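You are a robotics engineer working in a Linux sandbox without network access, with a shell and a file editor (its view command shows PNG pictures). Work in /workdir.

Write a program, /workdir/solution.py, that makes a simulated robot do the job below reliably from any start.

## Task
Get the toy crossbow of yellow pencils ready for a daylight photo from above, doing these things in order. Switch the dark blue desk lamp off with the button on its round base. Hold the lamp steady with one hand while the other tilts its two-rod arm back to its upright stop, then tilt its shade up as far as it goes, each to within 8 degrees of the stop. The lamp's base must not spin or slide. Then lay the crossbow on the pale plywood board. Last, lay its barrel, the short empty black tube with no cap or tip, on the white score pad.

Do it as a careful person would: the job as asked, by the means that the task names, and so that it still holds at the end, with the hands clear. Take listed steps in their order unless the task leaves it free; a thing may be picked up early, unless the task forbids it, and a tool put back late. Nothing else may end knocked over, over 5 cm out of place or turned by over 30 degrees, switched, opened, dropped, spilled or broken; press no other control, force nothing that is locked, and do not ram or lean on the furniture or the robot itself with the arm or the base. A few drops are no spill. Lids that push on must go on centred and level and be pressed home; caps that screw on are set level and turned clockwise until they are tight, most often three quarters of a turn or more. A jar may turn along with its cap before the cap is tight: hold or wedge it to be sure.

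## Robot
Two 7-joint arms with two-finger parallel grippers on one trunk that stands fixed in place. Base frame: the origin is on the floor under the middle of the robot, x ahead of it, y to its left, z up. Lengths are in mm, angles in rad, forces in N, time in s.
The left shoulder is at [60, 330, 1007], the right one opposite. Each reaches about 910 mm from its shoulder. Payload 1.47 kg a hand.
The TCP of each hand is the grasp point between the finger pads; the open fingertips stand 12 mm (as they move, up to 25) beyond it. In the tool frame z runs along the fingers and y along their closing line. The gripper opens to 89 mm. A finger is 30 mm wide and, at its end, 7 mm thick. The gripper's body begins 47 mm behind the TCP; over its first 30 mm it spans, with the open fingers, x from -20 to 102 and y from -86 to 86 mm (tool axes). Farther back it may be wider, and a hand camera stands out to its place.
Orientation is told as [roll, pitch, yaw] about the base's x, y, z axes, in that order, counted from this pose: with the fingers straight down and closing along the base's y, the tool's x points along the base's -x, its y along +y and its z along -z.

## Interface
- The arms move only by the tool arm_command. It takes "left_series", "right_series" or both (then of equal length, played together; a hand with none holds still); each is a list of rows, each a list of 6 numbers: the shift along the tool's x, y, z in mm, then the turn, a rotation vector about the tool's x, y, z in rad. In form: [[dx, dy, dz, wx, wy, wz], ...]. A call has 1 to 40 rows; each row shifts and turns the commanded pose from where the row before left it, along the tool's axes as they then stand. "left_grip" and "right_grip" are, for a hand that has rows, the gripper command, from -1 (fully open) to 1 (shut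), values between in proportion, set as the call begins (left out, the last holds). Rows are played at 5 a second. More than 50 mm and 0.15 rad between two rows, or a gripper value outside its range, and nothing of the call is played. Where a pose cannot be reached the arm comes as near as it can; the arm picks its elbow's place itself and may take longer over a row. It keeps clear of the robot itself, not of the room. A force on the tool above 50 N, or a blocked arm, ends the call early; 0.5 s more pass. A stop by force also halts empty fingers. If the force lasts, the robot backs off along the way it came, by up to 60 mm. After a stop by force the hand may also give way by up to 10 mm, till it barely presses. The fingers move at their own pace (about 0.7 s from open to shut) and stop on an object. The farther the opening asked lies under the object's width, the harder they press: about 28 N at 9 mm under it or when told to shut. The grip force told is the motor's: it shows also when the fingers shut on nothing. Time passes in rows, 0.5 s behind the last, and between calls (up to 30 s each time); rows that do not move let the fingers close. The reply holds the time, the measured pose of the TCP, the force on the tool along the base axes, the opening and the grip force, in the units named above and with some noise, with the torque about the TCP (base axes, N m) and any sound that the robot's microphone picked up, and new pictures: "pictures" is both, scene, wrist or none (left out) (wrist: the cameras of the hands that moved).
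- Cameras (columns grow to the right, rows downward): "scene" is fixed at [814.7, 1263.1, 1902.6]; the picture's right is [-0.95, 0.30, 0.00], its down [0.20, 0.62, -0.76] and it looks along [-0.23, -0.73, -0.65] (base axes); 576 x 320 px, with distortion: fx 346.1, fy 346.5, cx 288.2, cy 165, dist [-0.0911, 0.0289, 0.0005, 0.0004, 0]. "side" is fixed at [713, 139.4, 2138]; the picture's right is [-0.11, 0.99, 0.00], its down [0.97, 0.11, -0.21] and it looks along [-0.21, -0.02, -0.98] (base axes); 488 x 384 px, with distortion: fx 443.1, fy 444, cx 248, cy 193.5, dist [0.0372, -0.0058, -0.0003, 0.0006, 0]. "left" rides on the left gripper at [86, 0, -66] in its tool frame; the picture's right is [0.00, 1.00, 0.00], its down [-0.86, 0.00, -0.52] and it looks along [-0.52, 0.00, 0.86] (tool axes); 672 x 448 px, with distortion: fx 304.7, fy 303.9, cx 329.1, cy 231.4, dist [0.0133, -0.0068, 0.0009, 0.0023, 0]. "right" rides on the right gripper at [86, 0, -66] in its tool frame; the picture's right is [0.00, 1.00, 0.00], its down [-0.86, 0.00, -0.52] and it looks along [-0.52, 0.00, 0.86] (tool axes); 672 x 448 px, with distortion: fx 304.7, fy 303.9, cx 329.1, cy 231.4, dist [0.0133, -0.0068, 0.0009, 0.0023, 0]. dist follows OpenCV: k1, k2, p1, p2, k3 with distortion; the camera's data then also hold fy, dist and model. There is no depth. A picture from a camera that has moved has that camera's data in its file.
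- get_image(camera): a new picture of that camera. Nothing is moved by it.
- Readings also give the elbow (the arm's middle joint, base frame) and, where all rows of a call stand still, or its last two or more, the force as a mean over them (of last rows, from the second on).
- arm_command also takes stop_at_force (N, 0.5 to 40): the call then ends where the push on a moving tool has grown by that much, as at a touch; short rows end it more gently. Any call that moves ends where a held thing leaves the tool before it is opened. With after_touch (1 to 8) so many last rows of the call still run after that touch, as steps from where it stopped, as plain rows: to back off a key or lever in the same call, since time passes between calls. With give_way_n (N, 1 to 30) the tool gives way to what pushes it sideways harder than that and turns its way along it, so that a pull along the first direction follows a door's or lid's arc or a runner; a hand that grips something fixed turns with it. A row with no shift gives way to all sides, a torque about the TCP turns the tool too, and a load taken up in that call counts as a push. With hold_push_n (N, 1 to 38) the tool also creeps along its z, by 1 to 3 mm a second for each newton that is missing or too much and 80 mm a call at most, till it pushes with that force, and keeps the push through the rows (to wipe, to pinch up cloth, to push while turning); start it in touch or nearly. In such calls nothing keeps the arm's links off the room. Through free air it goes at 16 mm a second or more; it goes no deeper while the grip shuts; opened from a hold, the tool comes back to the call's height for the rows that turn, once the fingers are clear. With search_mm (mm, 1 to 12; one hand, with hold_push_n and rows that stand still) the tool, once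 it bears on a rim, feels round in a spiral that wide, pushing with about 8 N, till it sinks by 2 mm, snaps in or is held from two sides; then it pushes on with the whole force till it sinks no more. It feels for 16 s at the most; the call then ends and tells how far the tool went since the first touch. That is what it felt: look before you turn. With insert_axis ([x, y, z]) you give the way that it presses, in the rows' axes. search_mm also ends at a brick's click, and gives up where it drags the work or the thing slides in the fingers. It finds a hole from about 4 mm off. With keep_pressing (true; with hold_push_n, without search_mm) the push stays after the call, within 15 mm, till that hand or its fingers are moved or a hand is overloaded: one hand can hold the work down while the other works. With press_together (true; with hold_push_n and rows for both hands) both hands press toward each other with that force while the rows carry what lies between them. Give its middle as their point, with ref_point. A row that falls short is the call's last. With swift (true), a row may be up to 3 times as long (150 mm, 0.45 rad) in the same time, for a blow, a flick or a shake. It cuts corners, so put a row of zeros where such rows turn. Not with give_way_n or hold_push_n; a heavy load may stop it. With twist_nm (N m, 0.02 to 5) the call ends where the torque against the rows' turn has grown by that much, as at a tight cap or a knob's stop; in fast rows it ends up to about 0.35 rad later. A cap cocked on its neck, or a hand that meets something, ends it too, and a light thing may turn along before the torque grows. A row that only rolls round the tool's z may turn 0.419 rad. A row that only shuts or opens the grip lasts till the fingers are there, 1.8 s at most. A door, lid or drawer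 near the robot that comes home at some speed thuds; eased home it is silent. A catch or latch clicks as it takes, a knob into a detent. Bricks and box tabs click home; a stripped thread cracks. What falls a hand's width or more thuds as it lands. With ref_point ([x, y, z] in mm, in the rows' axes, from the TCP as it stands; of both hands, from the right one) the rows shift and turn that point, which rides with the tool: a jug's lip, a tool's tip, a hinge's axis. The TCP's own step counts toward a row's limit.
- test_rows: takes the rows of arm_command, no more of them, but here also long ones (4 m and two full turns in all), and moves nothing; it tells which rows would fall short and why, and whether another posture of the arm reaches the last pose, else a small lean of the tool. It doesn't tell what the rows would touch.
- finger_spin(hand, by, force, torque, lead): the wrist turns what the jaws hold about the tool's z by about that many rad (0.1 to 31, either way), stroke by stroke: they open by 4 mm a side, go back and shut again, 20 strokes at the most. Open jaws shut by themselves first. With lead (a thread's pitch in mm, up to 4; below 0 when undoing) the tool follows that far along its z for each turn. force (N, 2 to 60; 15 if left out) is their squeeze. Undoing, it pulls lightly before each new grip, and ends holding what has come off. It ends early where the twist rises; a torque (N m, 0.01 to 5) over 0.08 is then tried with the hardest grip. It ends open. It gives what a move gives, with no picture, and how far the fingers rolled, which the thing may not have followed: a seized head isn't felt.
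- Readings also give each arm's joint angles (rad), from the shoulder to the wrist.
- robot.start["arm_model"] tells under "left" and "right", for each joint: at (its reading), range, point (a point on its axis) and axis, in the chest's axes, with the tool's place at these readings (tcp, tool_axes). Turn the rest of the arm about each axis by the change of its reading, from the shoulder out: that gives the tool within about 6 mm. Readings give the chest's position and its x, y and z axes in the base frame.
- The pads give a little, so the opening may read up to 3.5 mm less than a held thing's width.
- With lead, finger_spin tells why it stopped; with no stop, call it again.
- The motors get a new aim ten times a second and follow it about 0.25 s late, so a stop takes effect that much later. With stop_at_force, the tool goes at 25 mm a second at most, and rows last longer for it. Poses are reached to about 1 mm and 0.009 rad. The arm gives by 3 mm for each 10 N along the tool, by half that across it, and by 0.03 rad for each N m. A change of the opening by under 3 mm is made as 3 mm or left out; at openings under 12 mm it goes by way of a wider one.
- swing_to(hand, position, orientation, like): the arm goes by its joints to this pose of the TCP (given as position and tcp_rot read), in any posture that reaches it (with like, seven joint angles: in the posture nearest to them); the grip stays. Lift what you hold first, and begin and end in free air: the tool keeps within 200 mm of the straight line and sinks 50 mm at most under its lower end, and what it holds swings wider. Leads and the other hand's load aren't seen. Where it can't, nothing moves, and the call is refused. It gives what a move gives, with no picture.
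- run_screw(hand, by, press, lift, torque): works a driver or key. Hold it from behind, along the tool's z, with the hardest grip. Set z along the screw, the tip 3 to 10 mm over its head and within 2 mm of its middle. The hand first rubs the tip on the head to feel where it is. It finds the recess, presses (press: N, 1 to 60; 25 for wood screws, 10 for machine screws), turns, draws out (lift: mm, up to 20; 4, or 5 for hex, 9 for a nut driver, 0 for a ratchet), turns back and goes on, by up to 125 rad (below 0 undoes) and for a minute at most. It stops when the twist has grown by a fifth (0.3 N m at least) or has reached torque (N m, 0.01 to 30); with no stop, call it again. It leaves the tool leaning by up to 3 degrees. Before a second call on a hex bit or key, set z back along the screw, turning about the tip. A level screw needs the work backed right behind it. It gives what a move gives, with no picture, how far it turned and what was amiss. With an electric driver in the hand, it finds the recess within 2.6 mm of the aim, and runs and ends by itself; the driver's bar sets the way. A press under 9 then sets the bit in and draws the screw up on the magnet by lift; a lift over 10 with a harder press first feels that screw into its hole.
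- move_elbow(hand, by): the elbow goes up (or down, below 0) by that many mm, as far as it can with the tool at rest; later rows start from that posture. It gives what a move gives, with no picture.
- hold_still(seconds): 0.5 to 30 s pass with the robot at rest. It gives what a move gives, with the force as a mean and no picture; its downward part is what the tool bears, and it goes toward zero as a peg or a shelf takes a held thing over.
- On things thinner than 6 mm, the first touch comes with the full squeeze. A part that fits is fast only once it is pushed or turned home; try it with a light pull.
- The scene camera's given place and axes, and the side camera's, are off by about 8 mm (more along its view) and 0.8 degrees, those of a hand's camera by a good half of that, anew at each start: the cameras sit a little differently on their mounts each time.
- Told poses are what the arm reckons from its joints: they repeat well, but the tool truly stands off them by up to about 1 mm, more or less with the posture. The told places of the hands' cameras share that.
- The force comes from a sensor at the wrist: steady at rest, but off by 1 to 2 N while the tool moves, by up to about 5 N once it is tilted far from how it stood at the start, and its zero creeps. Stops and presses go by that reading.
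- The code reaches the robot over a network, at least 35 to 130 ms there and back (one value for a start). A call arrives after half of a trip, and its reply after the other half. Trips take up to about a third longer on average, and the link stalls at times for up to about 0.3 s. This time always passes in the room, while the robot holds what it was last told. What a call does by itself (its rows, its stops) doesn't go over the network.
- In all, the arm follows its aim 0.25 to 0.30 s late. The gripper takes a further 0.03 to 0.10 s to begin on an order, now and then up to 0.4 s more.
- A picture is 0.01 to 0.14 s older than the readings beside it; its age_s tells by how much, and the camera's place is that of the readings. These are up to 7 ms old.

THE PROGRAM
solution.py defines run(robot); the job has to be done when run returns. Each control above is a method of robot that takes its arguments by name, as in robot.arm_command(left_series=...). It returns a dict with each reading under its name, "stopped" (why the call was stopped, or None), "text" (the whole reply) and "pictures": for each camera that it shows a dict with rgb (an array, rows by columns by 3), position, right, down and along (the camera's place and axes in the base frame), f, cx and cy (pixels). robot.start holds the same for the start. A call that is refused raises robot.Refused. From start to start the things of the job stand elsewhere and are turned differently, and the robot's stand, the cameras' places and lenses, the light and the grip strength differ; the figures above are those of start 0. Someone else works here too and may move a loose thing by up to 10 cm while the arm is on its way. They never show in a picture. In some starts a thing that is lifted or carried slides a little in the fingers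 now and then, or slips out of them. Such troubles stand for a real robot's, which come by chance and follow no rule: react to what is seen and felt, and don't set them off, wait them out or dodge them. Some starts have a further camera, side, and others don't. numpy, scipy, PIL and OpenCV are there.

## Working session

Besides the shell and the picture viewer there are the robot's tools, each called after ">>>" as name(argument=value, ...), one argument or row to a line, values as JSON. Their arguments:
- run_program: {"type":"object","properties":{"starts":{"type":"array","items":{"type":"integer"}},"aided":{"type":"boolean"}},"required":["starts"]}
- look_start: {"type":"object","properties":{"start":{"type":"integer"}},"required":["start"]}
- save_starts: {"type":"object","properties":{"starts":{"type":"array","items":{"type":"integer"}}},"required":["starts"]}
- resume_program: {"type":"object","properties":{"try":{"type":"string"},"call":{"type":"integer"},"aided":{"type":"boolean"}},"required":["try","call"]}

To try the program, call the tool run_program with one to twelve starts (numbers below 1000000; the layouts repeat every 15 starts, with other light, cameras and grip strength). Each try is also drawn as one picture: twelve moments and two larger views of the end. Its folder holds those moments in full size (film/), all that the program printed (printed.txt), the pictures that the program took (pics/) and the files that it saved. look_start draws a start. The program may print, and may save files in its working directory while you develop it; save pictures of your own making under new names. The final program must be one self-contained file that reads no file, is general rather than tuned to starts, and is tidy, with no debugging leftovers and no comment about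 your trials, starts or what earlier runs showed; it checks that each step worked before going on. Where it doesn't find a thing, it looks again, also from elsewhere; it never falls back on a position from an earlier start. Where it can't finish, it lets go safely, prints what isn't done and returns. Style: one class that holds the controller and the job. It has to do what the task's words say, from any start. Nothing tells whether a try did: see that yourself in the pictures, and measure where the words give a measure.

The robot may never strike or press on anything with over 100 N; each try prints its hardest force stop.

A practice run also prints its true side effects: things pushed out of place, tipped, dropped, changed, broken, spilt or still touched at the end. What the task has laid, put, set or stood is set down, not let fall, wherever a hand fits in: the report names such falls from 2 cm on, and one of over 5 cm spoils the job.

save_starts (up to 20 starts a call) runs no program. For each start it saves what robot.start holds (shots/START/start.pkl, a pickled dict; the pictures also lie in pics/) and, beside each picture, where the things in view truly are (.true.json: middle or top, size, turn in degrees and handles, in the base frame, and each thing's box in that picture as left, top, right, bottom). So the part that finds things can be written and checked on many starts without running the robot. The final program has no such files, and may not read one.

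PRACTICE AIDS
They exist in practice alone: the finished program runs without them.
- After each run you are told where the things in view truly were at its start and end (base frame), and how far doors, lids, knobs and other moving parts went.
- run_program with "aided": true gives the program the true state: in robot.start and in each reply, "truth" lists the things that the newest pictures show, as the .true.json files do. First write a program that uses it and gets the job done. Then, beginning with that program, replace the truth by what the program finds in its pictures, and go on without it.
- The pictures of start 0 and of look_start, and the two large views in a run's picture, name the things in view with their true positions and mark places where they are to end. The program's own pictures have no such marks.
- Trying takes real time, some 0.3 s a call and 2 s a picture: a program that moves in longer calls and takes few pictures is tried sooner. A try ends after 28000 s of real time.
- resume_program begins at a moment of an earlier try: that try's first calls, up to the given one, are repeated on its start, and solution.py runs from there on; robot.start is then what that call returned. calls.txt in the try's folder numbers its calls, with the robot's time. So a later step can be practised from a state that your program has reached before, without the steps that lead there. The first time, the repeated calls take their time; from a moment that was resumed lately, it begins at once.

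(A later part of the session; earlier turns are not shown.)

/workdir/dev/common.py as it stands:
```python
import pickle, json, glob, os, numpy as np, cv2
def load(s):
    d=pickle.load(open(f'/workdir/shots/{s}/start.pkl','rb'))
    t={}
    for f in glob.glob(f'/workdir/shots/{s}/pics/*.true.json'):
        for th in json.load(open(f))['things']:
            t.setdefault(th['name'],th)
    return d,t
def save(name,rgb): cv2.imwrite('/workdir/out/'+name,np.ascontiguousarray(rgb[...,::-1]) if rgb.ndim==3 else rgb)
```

View /workdir/out/high_a.png

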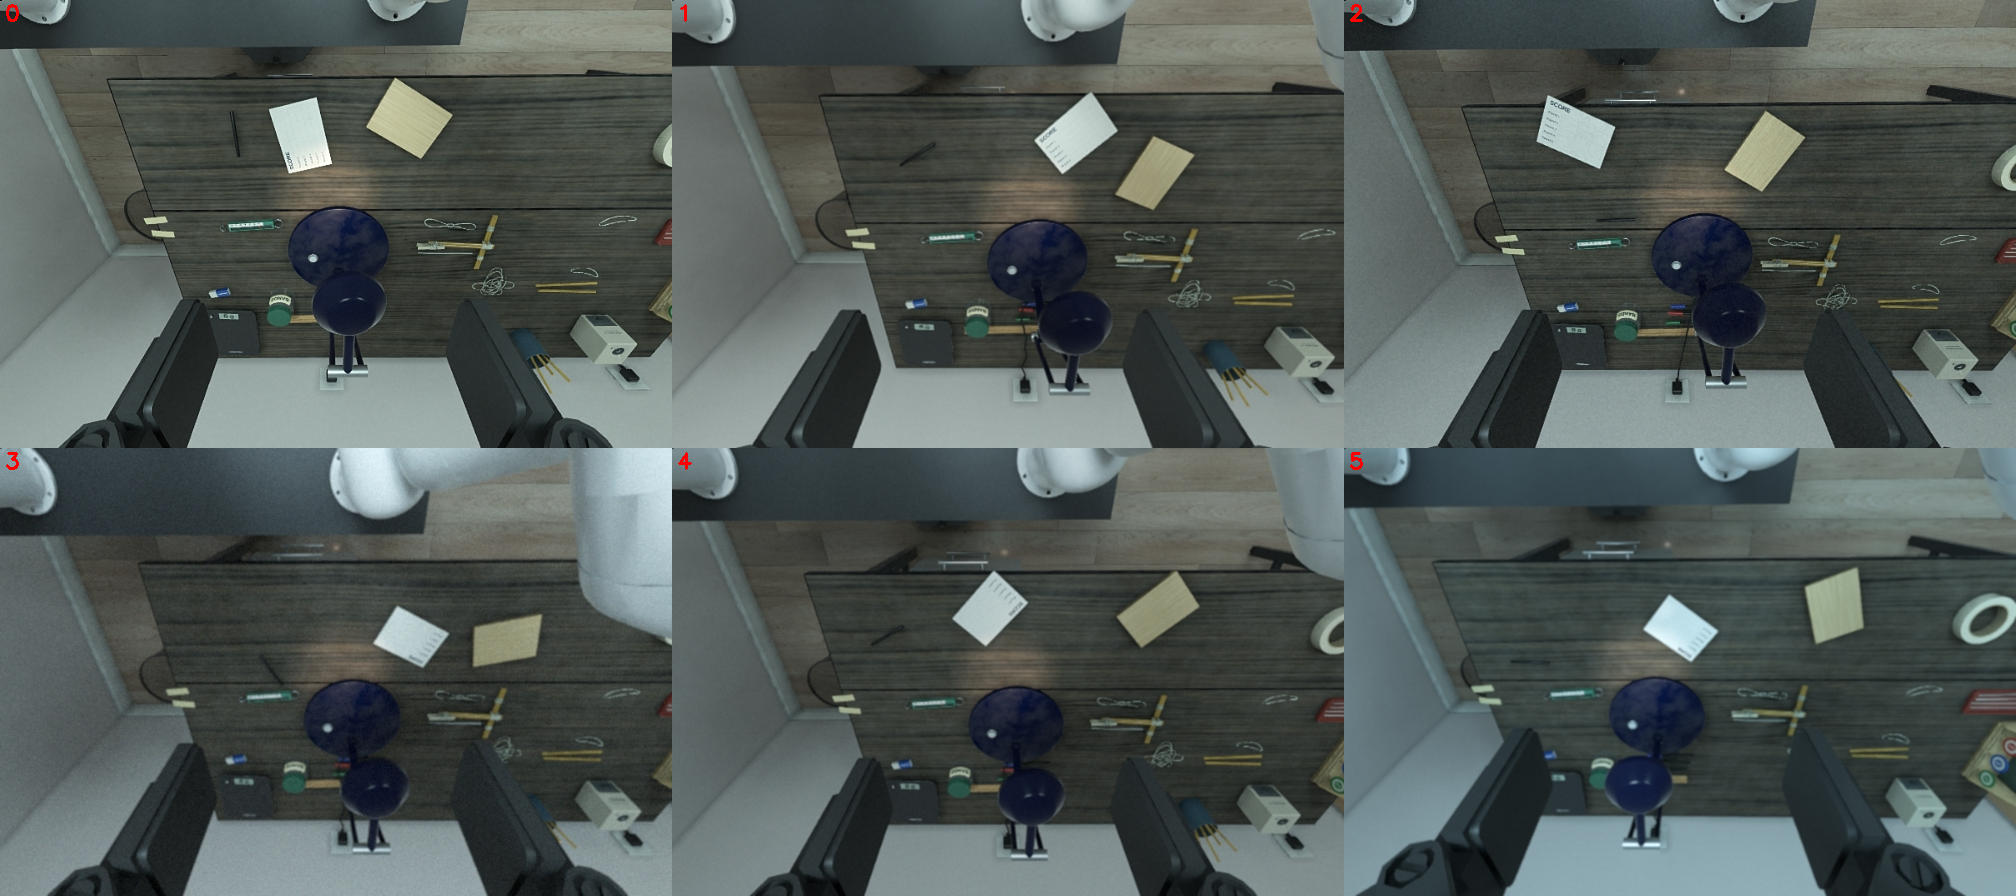

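View /workdir/out/high_b.png

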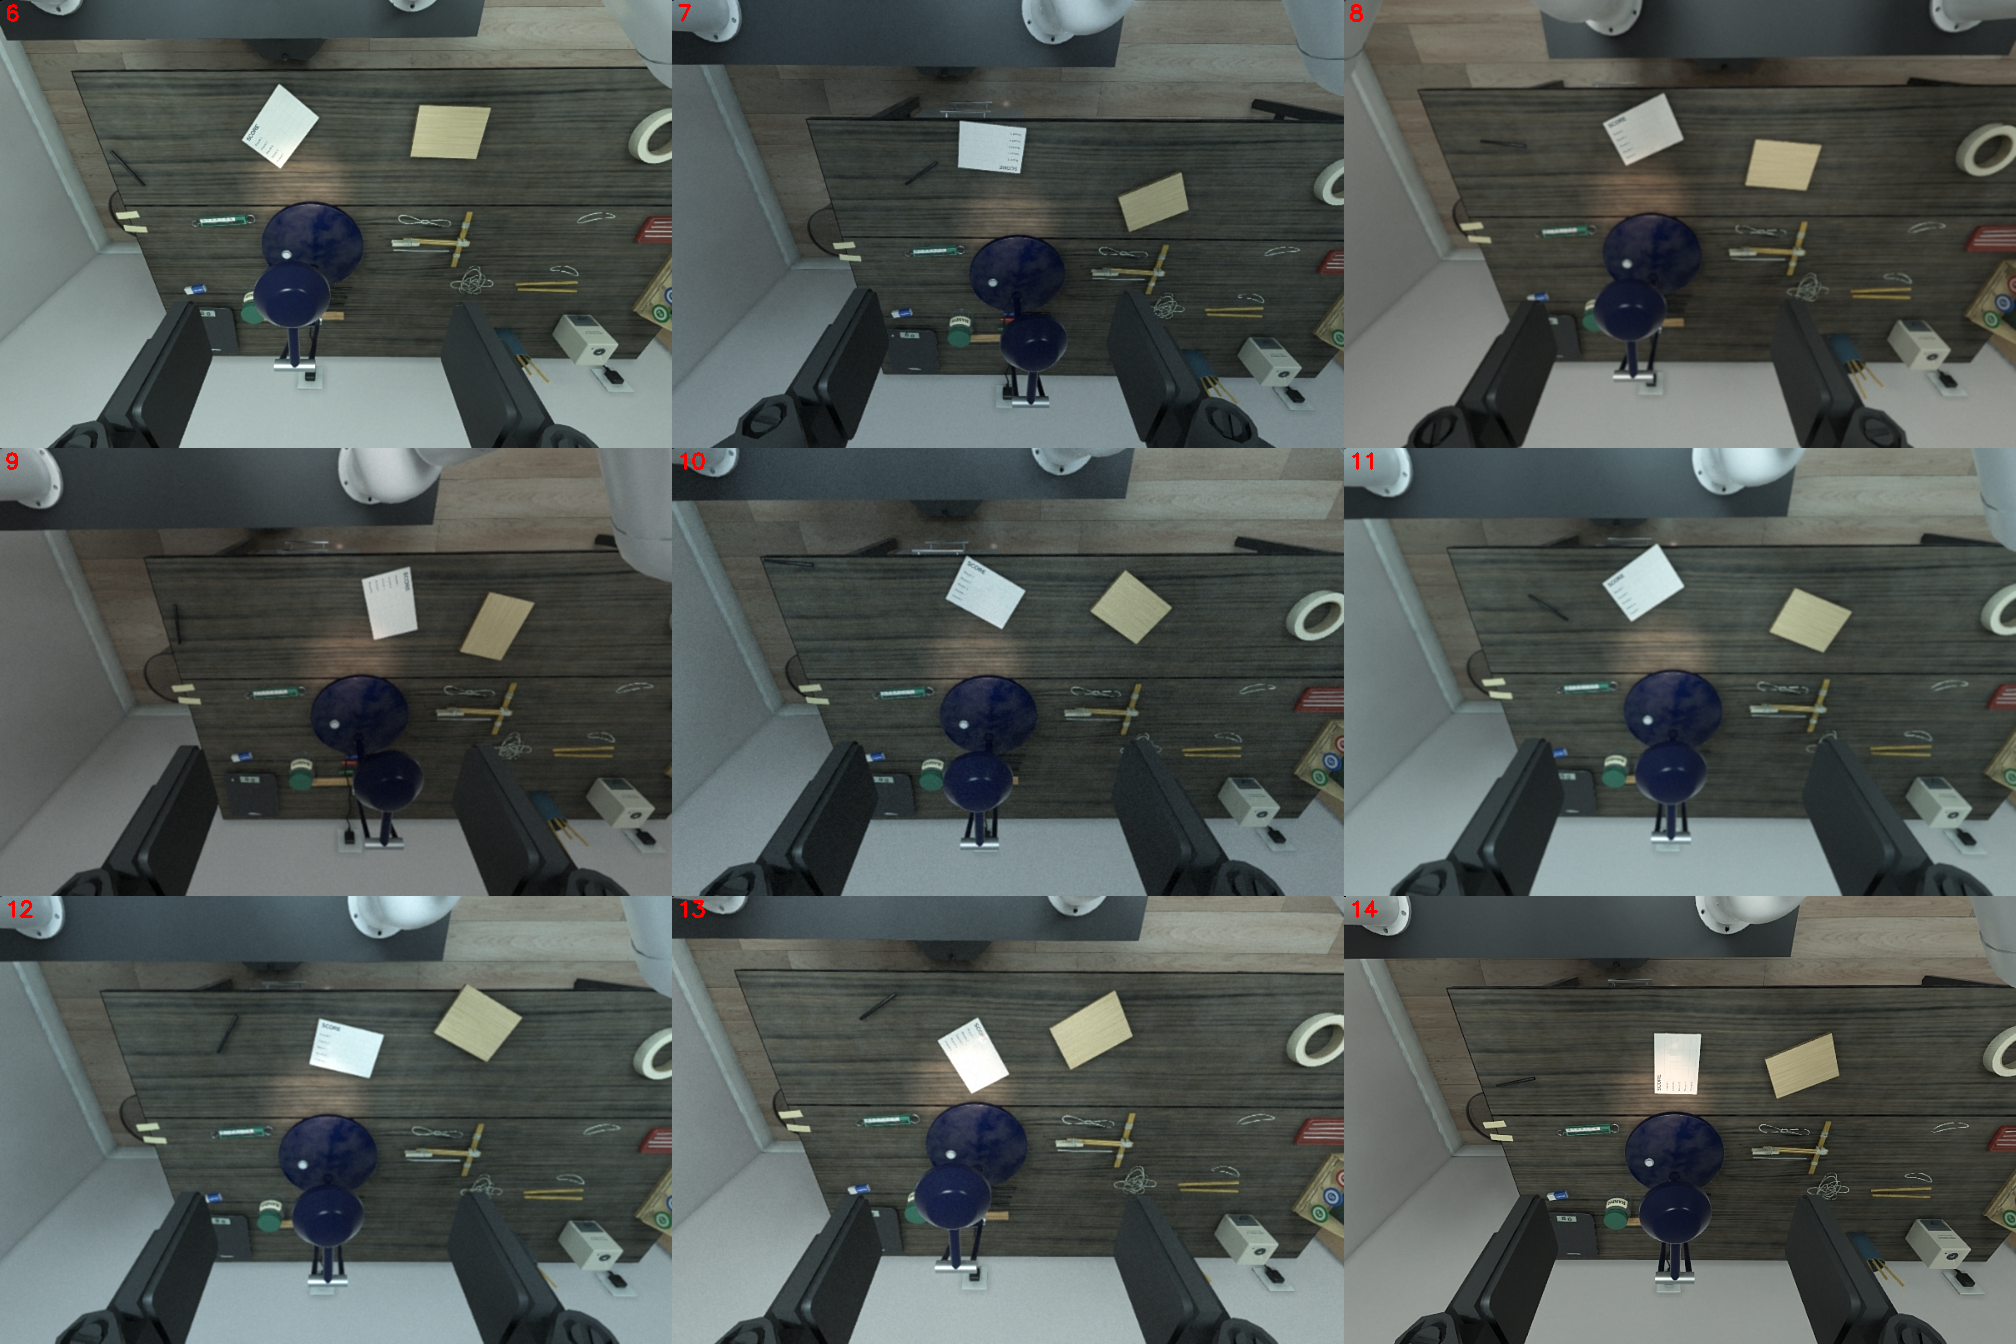

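View /workdir/out/scene.png

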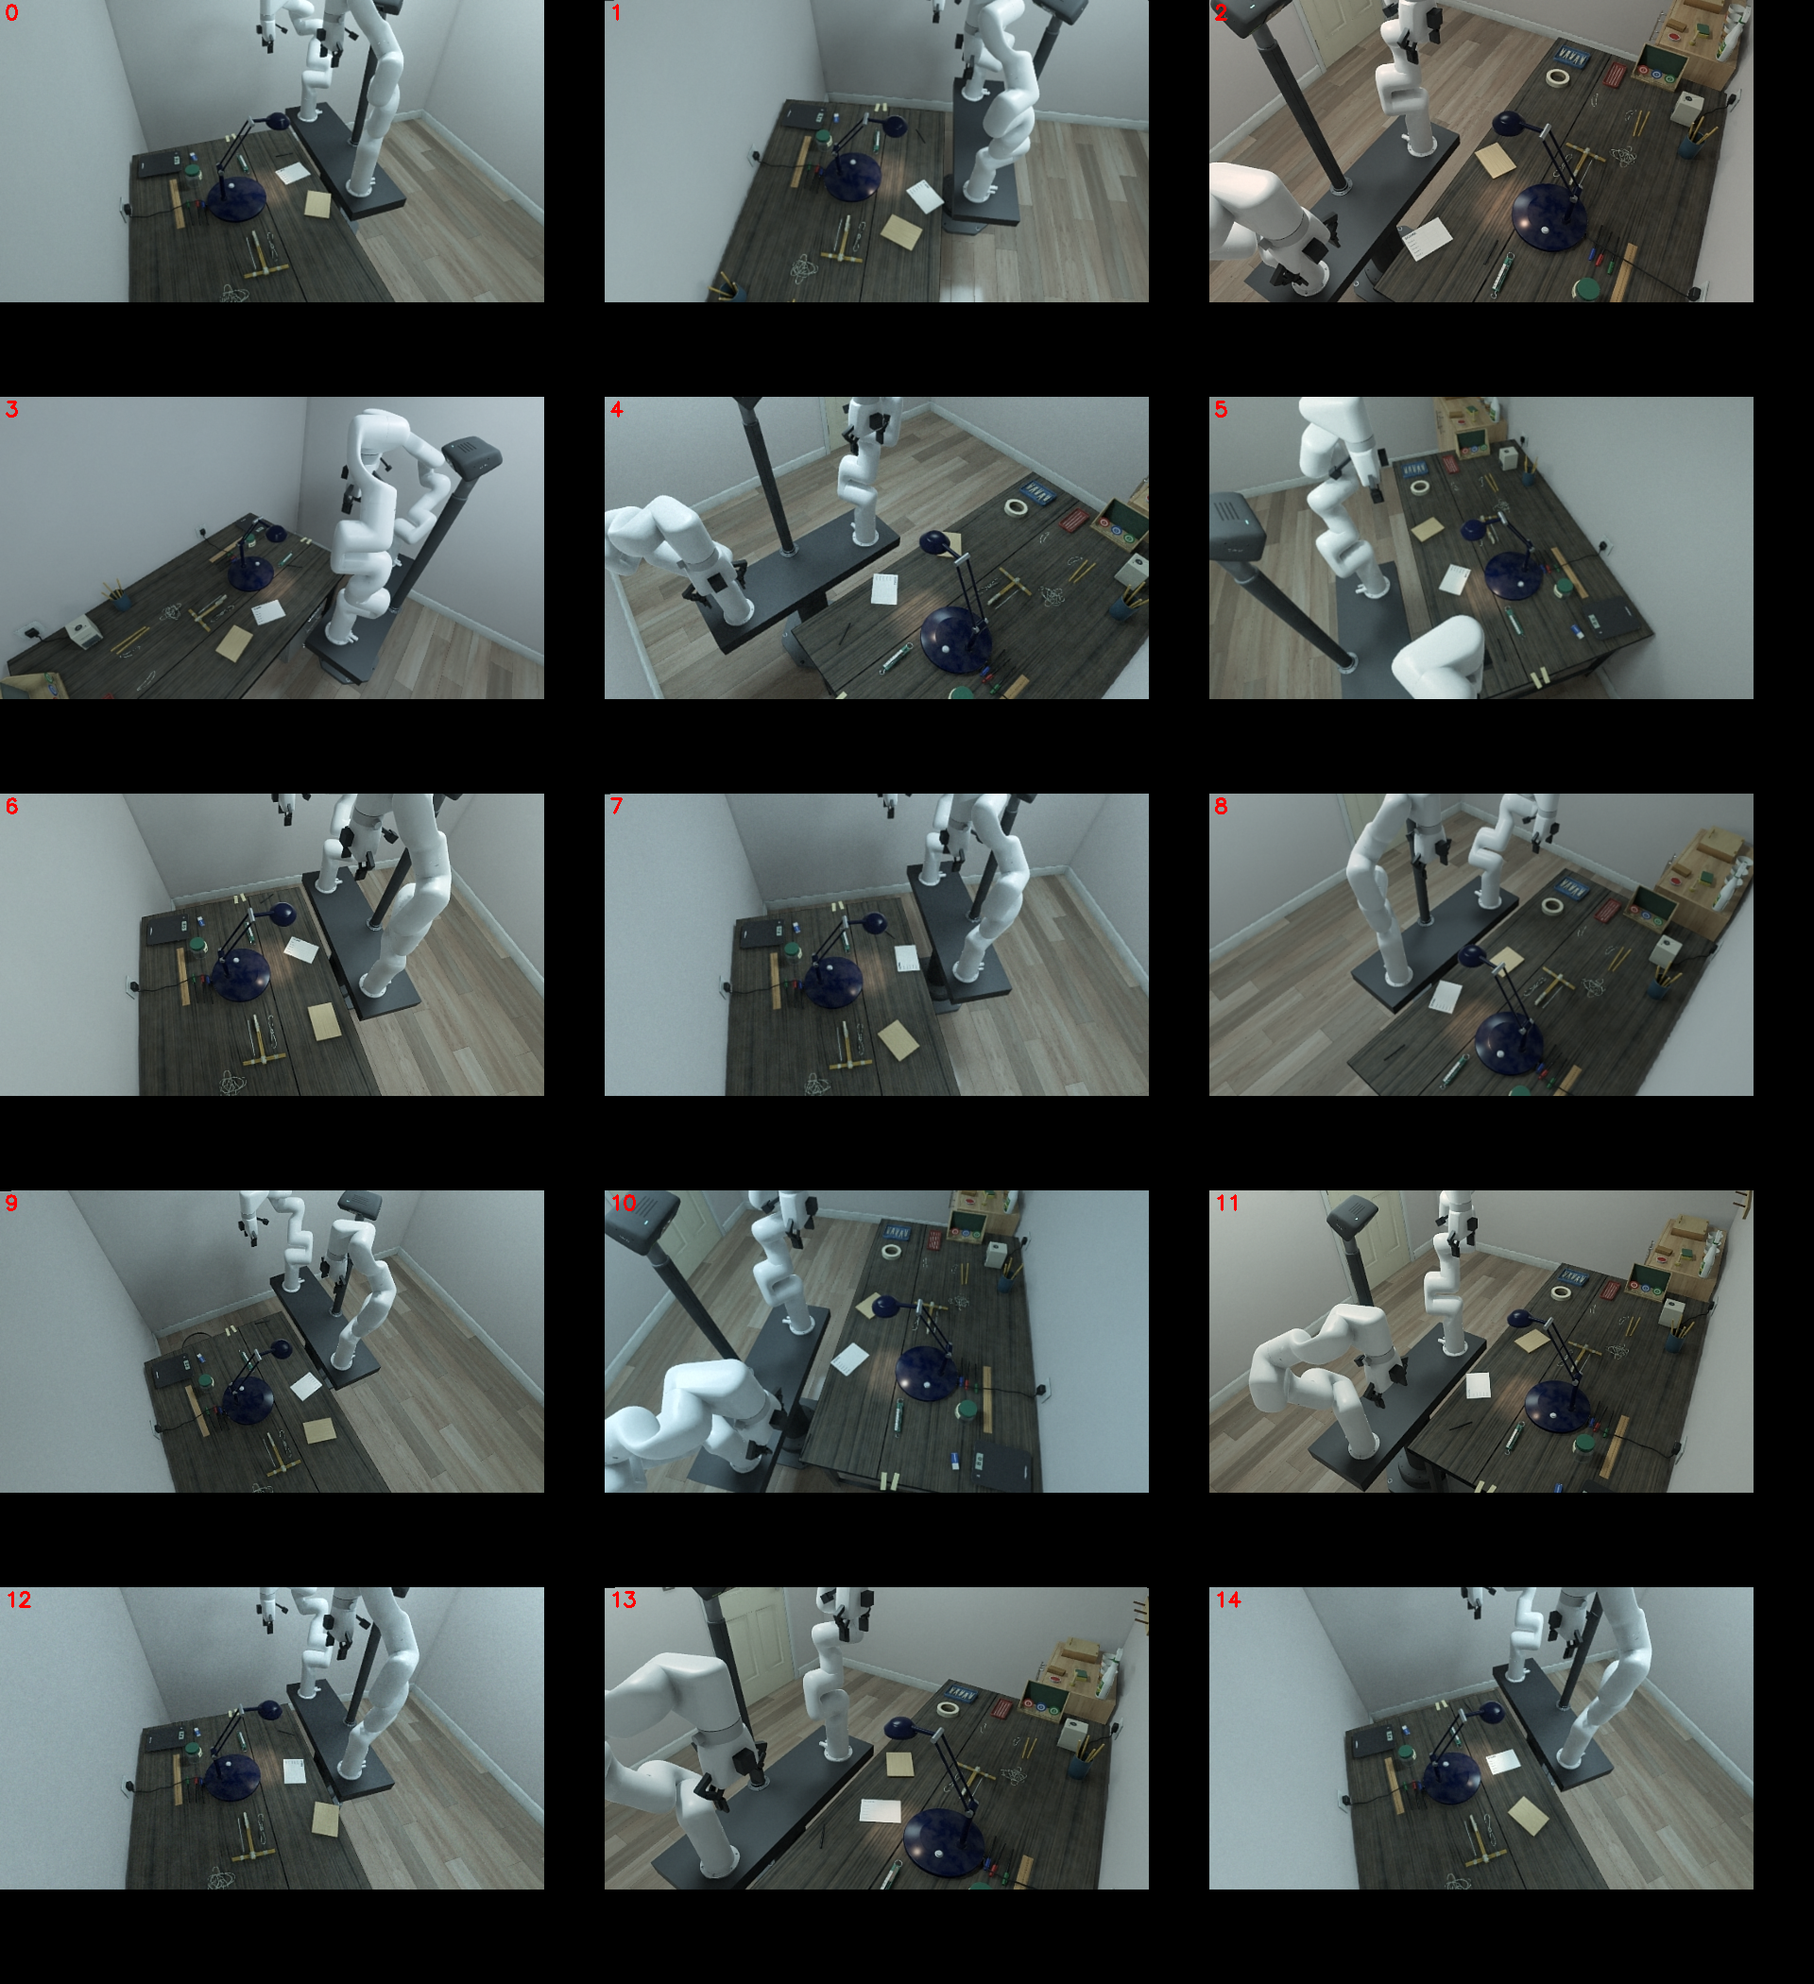

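```bash
cd /workdir; cat > dev/lib.py <<'EOF'
import numpy as np, cv2, pickle
from scipy.spatial.transform import Rotation as Rot
R0=np.diag([-1.,1.,-1.])
def unit(v): v=np.asarray(v,float); return v/np.linalg.norm(v)
def rot_of(rpy): return Rot.from_euler('xyz',rpy).as_matrix()@R0
def rpy_of(R): return Rot.from_matrix(R@R0.T).as_euler('xyz')
def frame(z,xhint):
    z=unit(z); x=np.asarray(xhint,float); x=unit(x-z*(x@z)); return np.column_stack([x,np.cross(z,x),z])
CAM_P=np.array([86.,0,-66]); CAM_ALONG=unit([-0.518,0,0.8553])
def cam_pose(eye,target,up):
    a=unit(np.asarray(target,float)-eye); u=np.asarray(up,float); u=unit(u-a*(u@a)); d=-u; r=np.cross(d,a)
    C=np.column_stack([r,d,a]); Ct=np.column_stack([[0,1,0],np.cross(CAM_ALONG,[0,1,0]),CAM_ALONG])
    R=C@Ct.T
    return np.asarray(eye,float)-R@CAM_P,R
class Ctl:
    def __init__(s,robot):
        s.r=robot; s.last=robot.start; s.log=[]; s.n=0
    def pose(s,h): return np.array(s.last[h+'_position'],float),rot_of(s.last[h+'_tcp_rot'])
    def rows(s,h,poses,step=40,turn=0.12):
        p,R=s.pose(h); rows=[]
        for p1,R1 in poses:
            p1=np.asarray(p1,float)
            w=Rot.from_matrix(R.T@R1).as_rotvec(); n=max(1,int(np.ceil(max(np.linalg.norm(p1-p)/step,np.linalg.norm(w)/turn))))
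            dp=(p1-p)/n; dR=Rot.from_rotvec(w/n).as_matrix()
            for i in range(n):
                rows.append([float(v) for v in (*(R.T@dp),*(w/n))]); R=R@dR
            p=p1;R=R1
        return rows
    def cmd(s,h,rows,grip=None,**kw):
        for i in range(0,len(rows),40):
            a={h+'_series':rows[i:i+40]}
            if grip is not None: a[h+'_grip']=grip
            s.last=s.r.arm_command(**a,**kw)
            if s.last['stopped']: break
        s.show(h)
        return s.last
    def show(s,h):
        l=s.last
        print(h,'t',l['clock'],l[h+'_position'],l[h+'_tcp_rot'],'F',l[h+'_contact_force'],'T',l[h+'_wrist_torque'],'w',l[h+'_gripper_width'],l[h+'_grip_force'],'q',l[h+'_joint angles'],'stop',l['stopped'])
    def move(s,h,p,R=None,step=40,grip=None,**kw):
        if R is None: R=s.pose(h)[1]
        return s.cmd(h,s.rows(h,[(p,R)],step),grip,**kw)
    def swing(s,h,p,R,like=None):
        kw={} if like is None else {'like':[float(v) for v in like]}
        s.last=s.r.swing_to(hand=h,position=[float(v) for v in p],orientation=[float(v) for v in rpy_of(R)],**kw); s.show(h)
    def shot(s,cam,name):
        r=s.r.get_image(camera=cam)
        pickle.dump(r,open(f'v_{name}.pkl','wb')); return r
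EOF
cat > dev/ex1.py <<'EOF'
def run(robot):
    c=Ctl(robot)
    print(robot.start.keys())
    views=[('cross_top',[560,547,1000],[628,547,750],[-1,0,0]),
           ('cross_near',[580,547,930],[628,547,750],[-1,0,0]),
           ('lamp_side_hi',[480,600,1250],[620,230,1050],[-.3,-1,1]),
           ]
    for n,e,t,u in views:
        p,R=cam_pose(np.array(e,float),t,u)
        if n=='cross_top': c.move('left',[300,550,1300])
        if n=='lamp_side_hi':
            c.move('left',[450,600,1250])
            p,R=cam_pose(np.array([540,620,1100.]),[620,230,1000],[0,0,1])
            p,R=cam_pose(np.array([500,620,1150.]),[620,230,1000],[0,0,-1])
            print(robot.test_rows(left_series=c.rows('left',[(p,R)]))['text'])
        c.move('left',p,R)
        r=c.shot('left',n)
    print(r.keys()); print(r['text']); print(c.last['text'])
    p,R=cam_pose(np.array([280,-50,950.]),[331,-5,750],[-1,0,0])
    c.move('right',[300,-100,1100])
    c.move('right',p,R); c.shot('right','barrel')
    p,R=cam_pose(np.array([500,-50,1000.]),[660,200,800],[-1,-1,0])
    c.move('right',p,R); c.shot('right','base')
    p,R=cam_pose(np.array([560,-100,1150.]),[620,230,1060],[0,0,-1])
    c.move('right',[500,-100,1100]);c.move('right',p,R); c.shot('right','lamp_right')
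EOF
cat dev/lib.py dev/ex1.py > solution.py
```

```text
(no output)
```

>>> run_program(
  starts=[0],
  aided=true,
)

```text
start 0: the program ran to its end; ended at 24 s after 17 calls; force stops 0; side effects: none; picture: runs/002_start0/film.png
truly, at the start (base frame, mm): lamp button middle [660.0, 160.0, 779.0], slid to -0.0 (shut 0.0, open 3.0); desk lamp middle [650.0, 230.0, 863.0], turned -90.0 degrees; lamp arm middle [644.0, 230.0, 1061.0], turned to 15.3 degrees (shut -25.0, open 35.0); lamp head middle [461.0, 231.0, 1161.0], turned to 0.0 degrees (shut -50.0, open 25.0); pencil crossbow middle [628.0, 547.0, 760.0], turned -90.0 degrees; plywood board middle [302.0, 378.0, 756.0], turned -119.0 degrees; pen barrel middle [331.0, -5.0, 754.0], turned 180.0 degrees; score pad middle [338.0, 144.0, 753.0], turned -167.0 degrees
truly, at the end (base frame, mm): lamp button middle [660.0, 160.0, 779.0], slid to -0.0 (shut 0.0, open 3.0); desk lamp middle [650.0, 230.0, 863.0], turned -90.0 degrees; lamp arm middle [644.0, 230.0, 1061.0], turned to 15.3 degrees (shut -25.0, open 35.0); lamp head middle [461.0, 231.0, 1161.0], turned to 0.0 degrees (shut -50.0, open 25.0); pencil crossbow middle [628.0, 547.0, 760.0], turned -90.0 degrees; plywood board middle [302.0, 378.0, 756.0], turned -119.0 degrees; pen barrel middle [331.0, -5.0, 754.0], turned 180.0 degrees; score pad middle [338.0, 144.0, 753.0], turned -167.0 degrees; knotted rubber band middle [574.0, 556.0, 751.0]; clothes peg trigger middle [629.0, 484.0, 771.0], turned to -0.0 degrees (shut 0.0, open 19.0); knotted rubber band middle [567.0, 495.0, 751.0]; white plastic dart middle [663.0, 530.0, 751.0], turned -90.0 degrees; spring balance hook middle [572.0, -43.0, 757.0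], slid to 0.0 (shut 0.0, open 62.0); spring balance middle [564.0, 13.0, 757.0], turned -86.0 degrees; rubber band middle [755.0, 692.0, 751.0]; lid middle [825.0, 60.0, 834.0], turned -90.0 degrees
truly, parts that move: lamp button slides from 0 (shut) to 3 (open) mm: -0 at the start, -0 to -0 on the way, -0 at the end; lamp arm turns from -25 (shut) to 35 (open) degrees: 15.3 at the start, 15.3 to 15.3 on the way, 15.3 at the end; lamp head turns from -50 (shut) to 25 (open) degrees: 0 at the start, 0 to 0 on the way, 0 at the end; clothes peg trigger turns from 0 (shut) to 19 (open) degrees: -0 at the start, -0 to -0 on the way, -0 at the end; spring balance hook slides from 0 (shut) to 62 (open) mm: 0 at the start, 0 to 0 on the way, 0 at the end
01] w 88.8 0.0 q [2.325, -1.398, -1.581, 0.89, -1.408, 1.951, -3.061] stop None
left t 10.8 [530.2, 579.0, 1079.4] [-0.004, 0.285, 0.002] F [0.0, -0.2, -0.1] T [0.02, 0.0, 0.0] w 88.8 0.0 q [2.161, -1.197, -1.068, 0.929, -1.51, 2.47, -3.065] stop None
left hand would fall short: row 1, 2, 3, 4, 5, 6, 7, 8, 9, 10, 11, 12, 13 (row 1: joint 7 at its end (1 is at the shoulder); short by 6.0 mm and 0.105 rad; another posture of the arm reaches the last pose)
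left t 11.6 [529.9, 578.0, 1079.1] [-0.009, 0.267, -0.008] F [-0.2, -0.1, -0.1] T [0.01, -0.02, -0.01] w 88.8 0.0 q [2.138, -1.208, -1.052, 0.963, -1.499, 2.459, -3.054] stop None
dict_keys(['stopped', 'text', 'taken', 'truth', 'pictures'])
taken
clock: 11.6
left_position: [529.9, 578.0, 1079.1]
left_tcp_rot: [-0.009, 0.267, -0.008]
left_contact_force: [-0.2, -0.1, -0.1]
left_wrist_torque: [0.01, -0.02, -0.01]
left_gripper_width: 88.8
left_grip_force: 0.0
left_joint angles: [2.138, -1.208, -1.052, 0.963, -1.499, 2.459, -3.054]
left_elbow: [241.2, 529.1, 1135.1]
left hand out of reach, approached as far as the arm can: row 1 (row 1: joint 7 at its end (1 is at the shoulder); short by 6.0 mm and 0.105 rad)
right_position: [326.8, -330.2, 1229.5]
right_tcp_rot: [0.0, 0.0, 0.0]
right_contact_force: [0.1, 0.2, -0.1]
right_wrist_torque: [-0.02, 0.02, 0.0]
right_gripper_width: 88.8
right_grip_force: 0.0
right_joint angles: [1.052, -0.702, -0.497, 1.73, -0.349, 2.025, -2.641]
right_elbow: [6.0, -476.0, 1261.0]
left joints allow a turn about the tool's z of: [0.0, -6.109]
chest position: [-0.3, -0.1, 1006.9]
chest axes: [[1.0, 0.0, 0.0], [0.0, 1.0, 0.0], [0.0, 0.0, 1.0]]
right t 14.5 [300.8, -100.6, 1100.3] [0.0, 0.0, 0.0] F [0.1, -0.1, -0.2] T [0.01, 0.02, 0.0] w 88.8 0.1 q [1.131, -0.508, -0.271, 2.114, -0.131, 1.52, -2.241] stop None
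right t 17.3 [341.7, -29.6, 863.5] [0.23, 0.293, 0.068] F [0.1, 0.0, 0.0] T [0.01, 0.01, 0.01] w 88.8 0.0 q [1.183, 0.049, -0.531, 2.316, 0.469, 0.955, -2.833] stop None
right t 20.0 [568.1, 30.1, 975.0] [0.338, -0.381, 0.661] F [-0.3, 0.9, 0.2] T [-0.11, -0.01, -0.01] w 88.8 0.0 q [-0.517, 0.709, 1.279, 1.766, -0.421, 0.799, -3.07] stop None
right t 21.7 [498.4, -100.0, 1098.4] [0.33, -0.384, 0.656] F [0.4, 0.1, 0.0] T [-0.01, 0.07, 0.03] w 88.8 0.1 q [-1.129, 0.96, 1.993, 1.93, -0.642, 1.225, -2.909] stop None
right t 23.5 [554.5, -27.6, 1141.1] [0.159, -0.661, 1.113] F [0.2, 0.4, 0.6] T [-0.1, 0.05, 0.01] w 88.8 0.1 q [-0.344, 1.681, 2.499, 1.627, -1.553, 1.829, -3.063] stop None
```

```bash
cd /workdir; ls -R runs/002_start0 | head -60; cat runs/002_start0/calls.txt | cut -c1-200; cat runs/002_start0/printed.txt | head; python3 -c "
import sys; sys.path.insert(0,'dev')
from common import *
ims=[]
for n in ['cross_top','cross_near','lamp_side_hi','barrel','base','lamp_right']:
    r=pickle.load(open(f'runs/002_start0/v_{n}.pkl','rb'))
    ims.append(list(r['pictures'].values())[0]['rgb'])
    if n=='cross_near':
        for t in r['truth']: print(t)
save('a.png',np.vstack([np.hstack(ims[:3]),np.hstack(ims[3:])]))
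"
```

```text
runs/002_start0:
calls.txt
film
film.png
pics
printed.txt
solution.py
v_barrel.pkl
v_base.pkl
v_cross_near.pkl
v_cross_top.pkl
v_lamp_right.pkl
v_lamp_side_hi.pkl

runs/002_start0/film:
00_0s.png
01_0s.png
02_7s.png
03_7s.png
04_12s.png
05_12s.png
06_17s.png
07_17s.png
08_23s.png
09_23s.png
10_24s.png
11_24s.png

runs/002_start0/pics:
000_left.json
000_left.png
000_right.json
000_right.png
000_scene.json
000_scene.png
000_side.json
000_side.png
004_left.json
004_left.png
006_left.json
006_left.png
011_left.json
011_left.png
015_right.json
015_right.png
017_right.json
017_right.png
021_right.json
021_right.png
1 3.2 s arm_command
2 6.5 s arm_command
3 6.6 s get_image
4 8.4 s arm_command
5 8.4 s get_image
6 10.8 s arm_command
7 10.8 s test_rows
8 11.6 s arm_command
9 11.7 s get_image
10 14.5 s arm_command
11 17.3 s arm_command
12 17.4 s get_image
13 20.0 s arm_command
14 20.1 s get_image
15 21.7 s arm_command
16 23.5 s arm_command
17 23.6 s get_image
dict_keys(['stopped', 'text', 'clock', 'left_position', 'left_tcp_rot', 'left_contact_force', 'left_wrist_torque', 'left_gripper_width', 'left_grip_force', 'left_joint angles', 'left_elbow', 'right_position', 'right_tcp_rot', 'right_contact_force', 'right_wrist_torque', 'right_gripper_width', 'right_grip_force', 'right_joint angles', 'right_elbow', 'chest position', 'chest axes', 'truth', 'pictures', 'arm_model'])
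left t 3.2 [300.4, 549.2, 1300.9] [0.0, 0.0, 0.0] F [0.1, -0.1, -0.1] T [0.02, 0.03, 0.0] w 88.8 0.0 q [1.452, -0.833, -0.635, 1.098, -0.932, 2.562, -2.995] stop None
left t 6.5 [623.9, 546.6, 911.2] [-0.002, 0.281, 0.002] F [-0.2, -0.2, -0.1] T [0.02, -0.03, -0.01] w 88.8 0.0 q [2.267, -1.306, -1.511, 0.946, -1.353, 2.053, -3.03] stop None
left t 8.4 [644.7, 548.3, 843.8] [0.002, 0.283, -0.003] F [-0.2, -0.1, -0.2] T [0.01, -0.02, -0.01] w 88.8 0.0 q [2.325, -1.398, -1.581, 0.89, -1.408, 1.951, -3.061] stop None
left t 10.8 [530.2, 579.0, 1079.4] [-0.004, 0.285, 0.002] F [0.0, -0.2, -0.1] T [0.02, 0.0, 0.0] w 88.8 0.0 q [2.161, -1.197, -1.068, 0.929, -1.51, 2.47, -3.065] stop None
left hand would fall short: row 1, 2, 3, 4, 5, 6, 7, 8, 9, 10, 11, 12, 13 (row 1: joint 7 at its end (1 is at the shoulder); short by 6.0 mm and 0.105 rad; another posture of the arm reaches the last pose)
left t 11.6 [529.9, 578.0, 1079.1] [-0.009, 0.267, -0.008] F [-0.2, -0.1, -0.1] T [0.01, -0.02, -0.01] w 88.8 0.0 q [2.138, -1.208, -1.052, 0.963, -1.499, 2.459, -3.054] stop None
dict_keys(['stopped', 'text', 'taken', 'truth', 'pictures'])
taken
clock: 11.6
{'name': 'lamp button', 'centre': [660.0, 160.0, 779.0], 'handles': [[660.0, 160.0, 783.0]], 'moves': 'slides', 'axis': [0.0, 0.0, -1.0], 'now': -0.0, 'shut_open': [0.0, 3.0]}
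{'name': 'desk lamp', 'centre': [650.0, 230.0, 863.0], 'size': [278.0, 278.0, 226.0], 'yaw': -90.0, 'tilt': 0, 'foot_top_z': [750.0, 976.0]}
{'name': 'lamp arm', 'centre': [644.0, 230.0, 1061.0], 'handles': [[616.0, 208.0, 1104.0]], 'moves': 'turns', 'axis': [0.0, -1.0, 0.0], 'pivot': [710.0, 230.0, 960.0], 'now': 15.3, 'shut_open': [-25.0, 35.0]}
{'name': 'lamp head', 'centre': [461.0, 231.0, 1161.0], 'handles': [[513.0, 230.0, 1160.0]], 'moves': 'turns', 'axis': [0.0, -1.0, 0.0], 'pivot': [568.0, 230.0, 1175.0], 'now': 0.0, 'shut_open': [-50.0, 25.0]}
{'name': 'pencil crossbow', 'centre': [628.0, 547.0, 760.0], 'size': [206.0, 175.0, 20.0], 'yaw': -90.0, 'tilt': 0, 'foot_top_z': [750.0, 770.0]}
{'name': 'plywood board', 'centre': [302.0, 378.0, 756.0], 'size': [150.0, 110.0, 12.0], 'yaw': -119.0, 'tilt': 0, 'foot_top_z': [750.0, 762.0]}
{'name': 'pen barrel', 'centre': [331.0, -5.0, 754.0], 'size': [100.0, 9.0, 8.0], 'yaw': 180.0, 'tilt': 0, 'foot_top_z': [750.0, 758.0]}
{'name': 'score pad', 'centre': [338.0, 144.0, 753.0], 'size': [148.0, 105.0, 6.0], 'yaw': -167.0, 'tilt': 0, 'foot_top_z': [750.0, 756.0]}
{'name': 'white plastic dart', 'centre': [663.0, 530.0, 751.0], 'size': [152.0, 6.0, 3.0], 'yaw': -90.0, 'tilt': 0, 'foot_top_z': [750.0, 753.0]}
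{'name': 'clothes peg trigger', 'centre': [629.0, 484.0, 771.0], 'handles': [[629.0, 451.0, 774.0]], 'moves': 'turns', 'axis': [1.0, 0.0, 0.0], 'pivot': [629.0, 481.0, 766.0], 'now': -0.0, 'shut_open': [0.0, 19.0]}
{'name': 'knotted rubber band', 'centre': [574.0, 556.0, 751.0], 'corners': [[584.0, 591.0, 751.0], [575.0, 593.0, 751.0], [567.0, 519.0, 751.0], [575.0, 519.0, 751.0]], 'top_z': 753.0}
{'name': 'knotted rubber band', 'centre': [567.0, 495.0, 751.0], 'corners': [[576.0, 532.0, 753.0], [568.0, 533.0, 753.0], [554.0, 461.0, 751.0], [566.0, 459.0, 751.0]], 'top_z': 753.0}
{'name': 'rubber band', 'centre': [755.0, 692.0, 751.0], 'corners': [[789.0, 704.0, 751.0], [724.0, 705.0, 751.0], [719.0, 683.0, 751.0], [782.0, 672.0, 751.0]], 'top_z': 751.0}
{'name': 'rubber band', 'centre': [770.0, 692.0, 752.0], 'corners': [[807.0, 691.0, 752.0], [758.0, 718.0, 753.0], [731.0, 690.0, 751.0], [797.0, 670.0, 751.0]], 'top_z': 754.0}
{'name': 'rubber band', 'centre': [786.0, 678.0, 752.0], 'corners': [[795.0, 641.0, 751.0], [790.0, 715.0, 754.0], [775.0, 715.0, 754.0], [781.0, 640.0, 751.0]], 'top_z': 754.0}
{'name': 'rubber band', 'centre': [792.0, 692.0, 752.0], 'corners': [[822.0, 695.0, 751.0], [783.0, 717.0, 753.0], [760.0, 692.0, 753.0], [806.0, 666.0, 751.0]], 'top_z': 753.0}
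```

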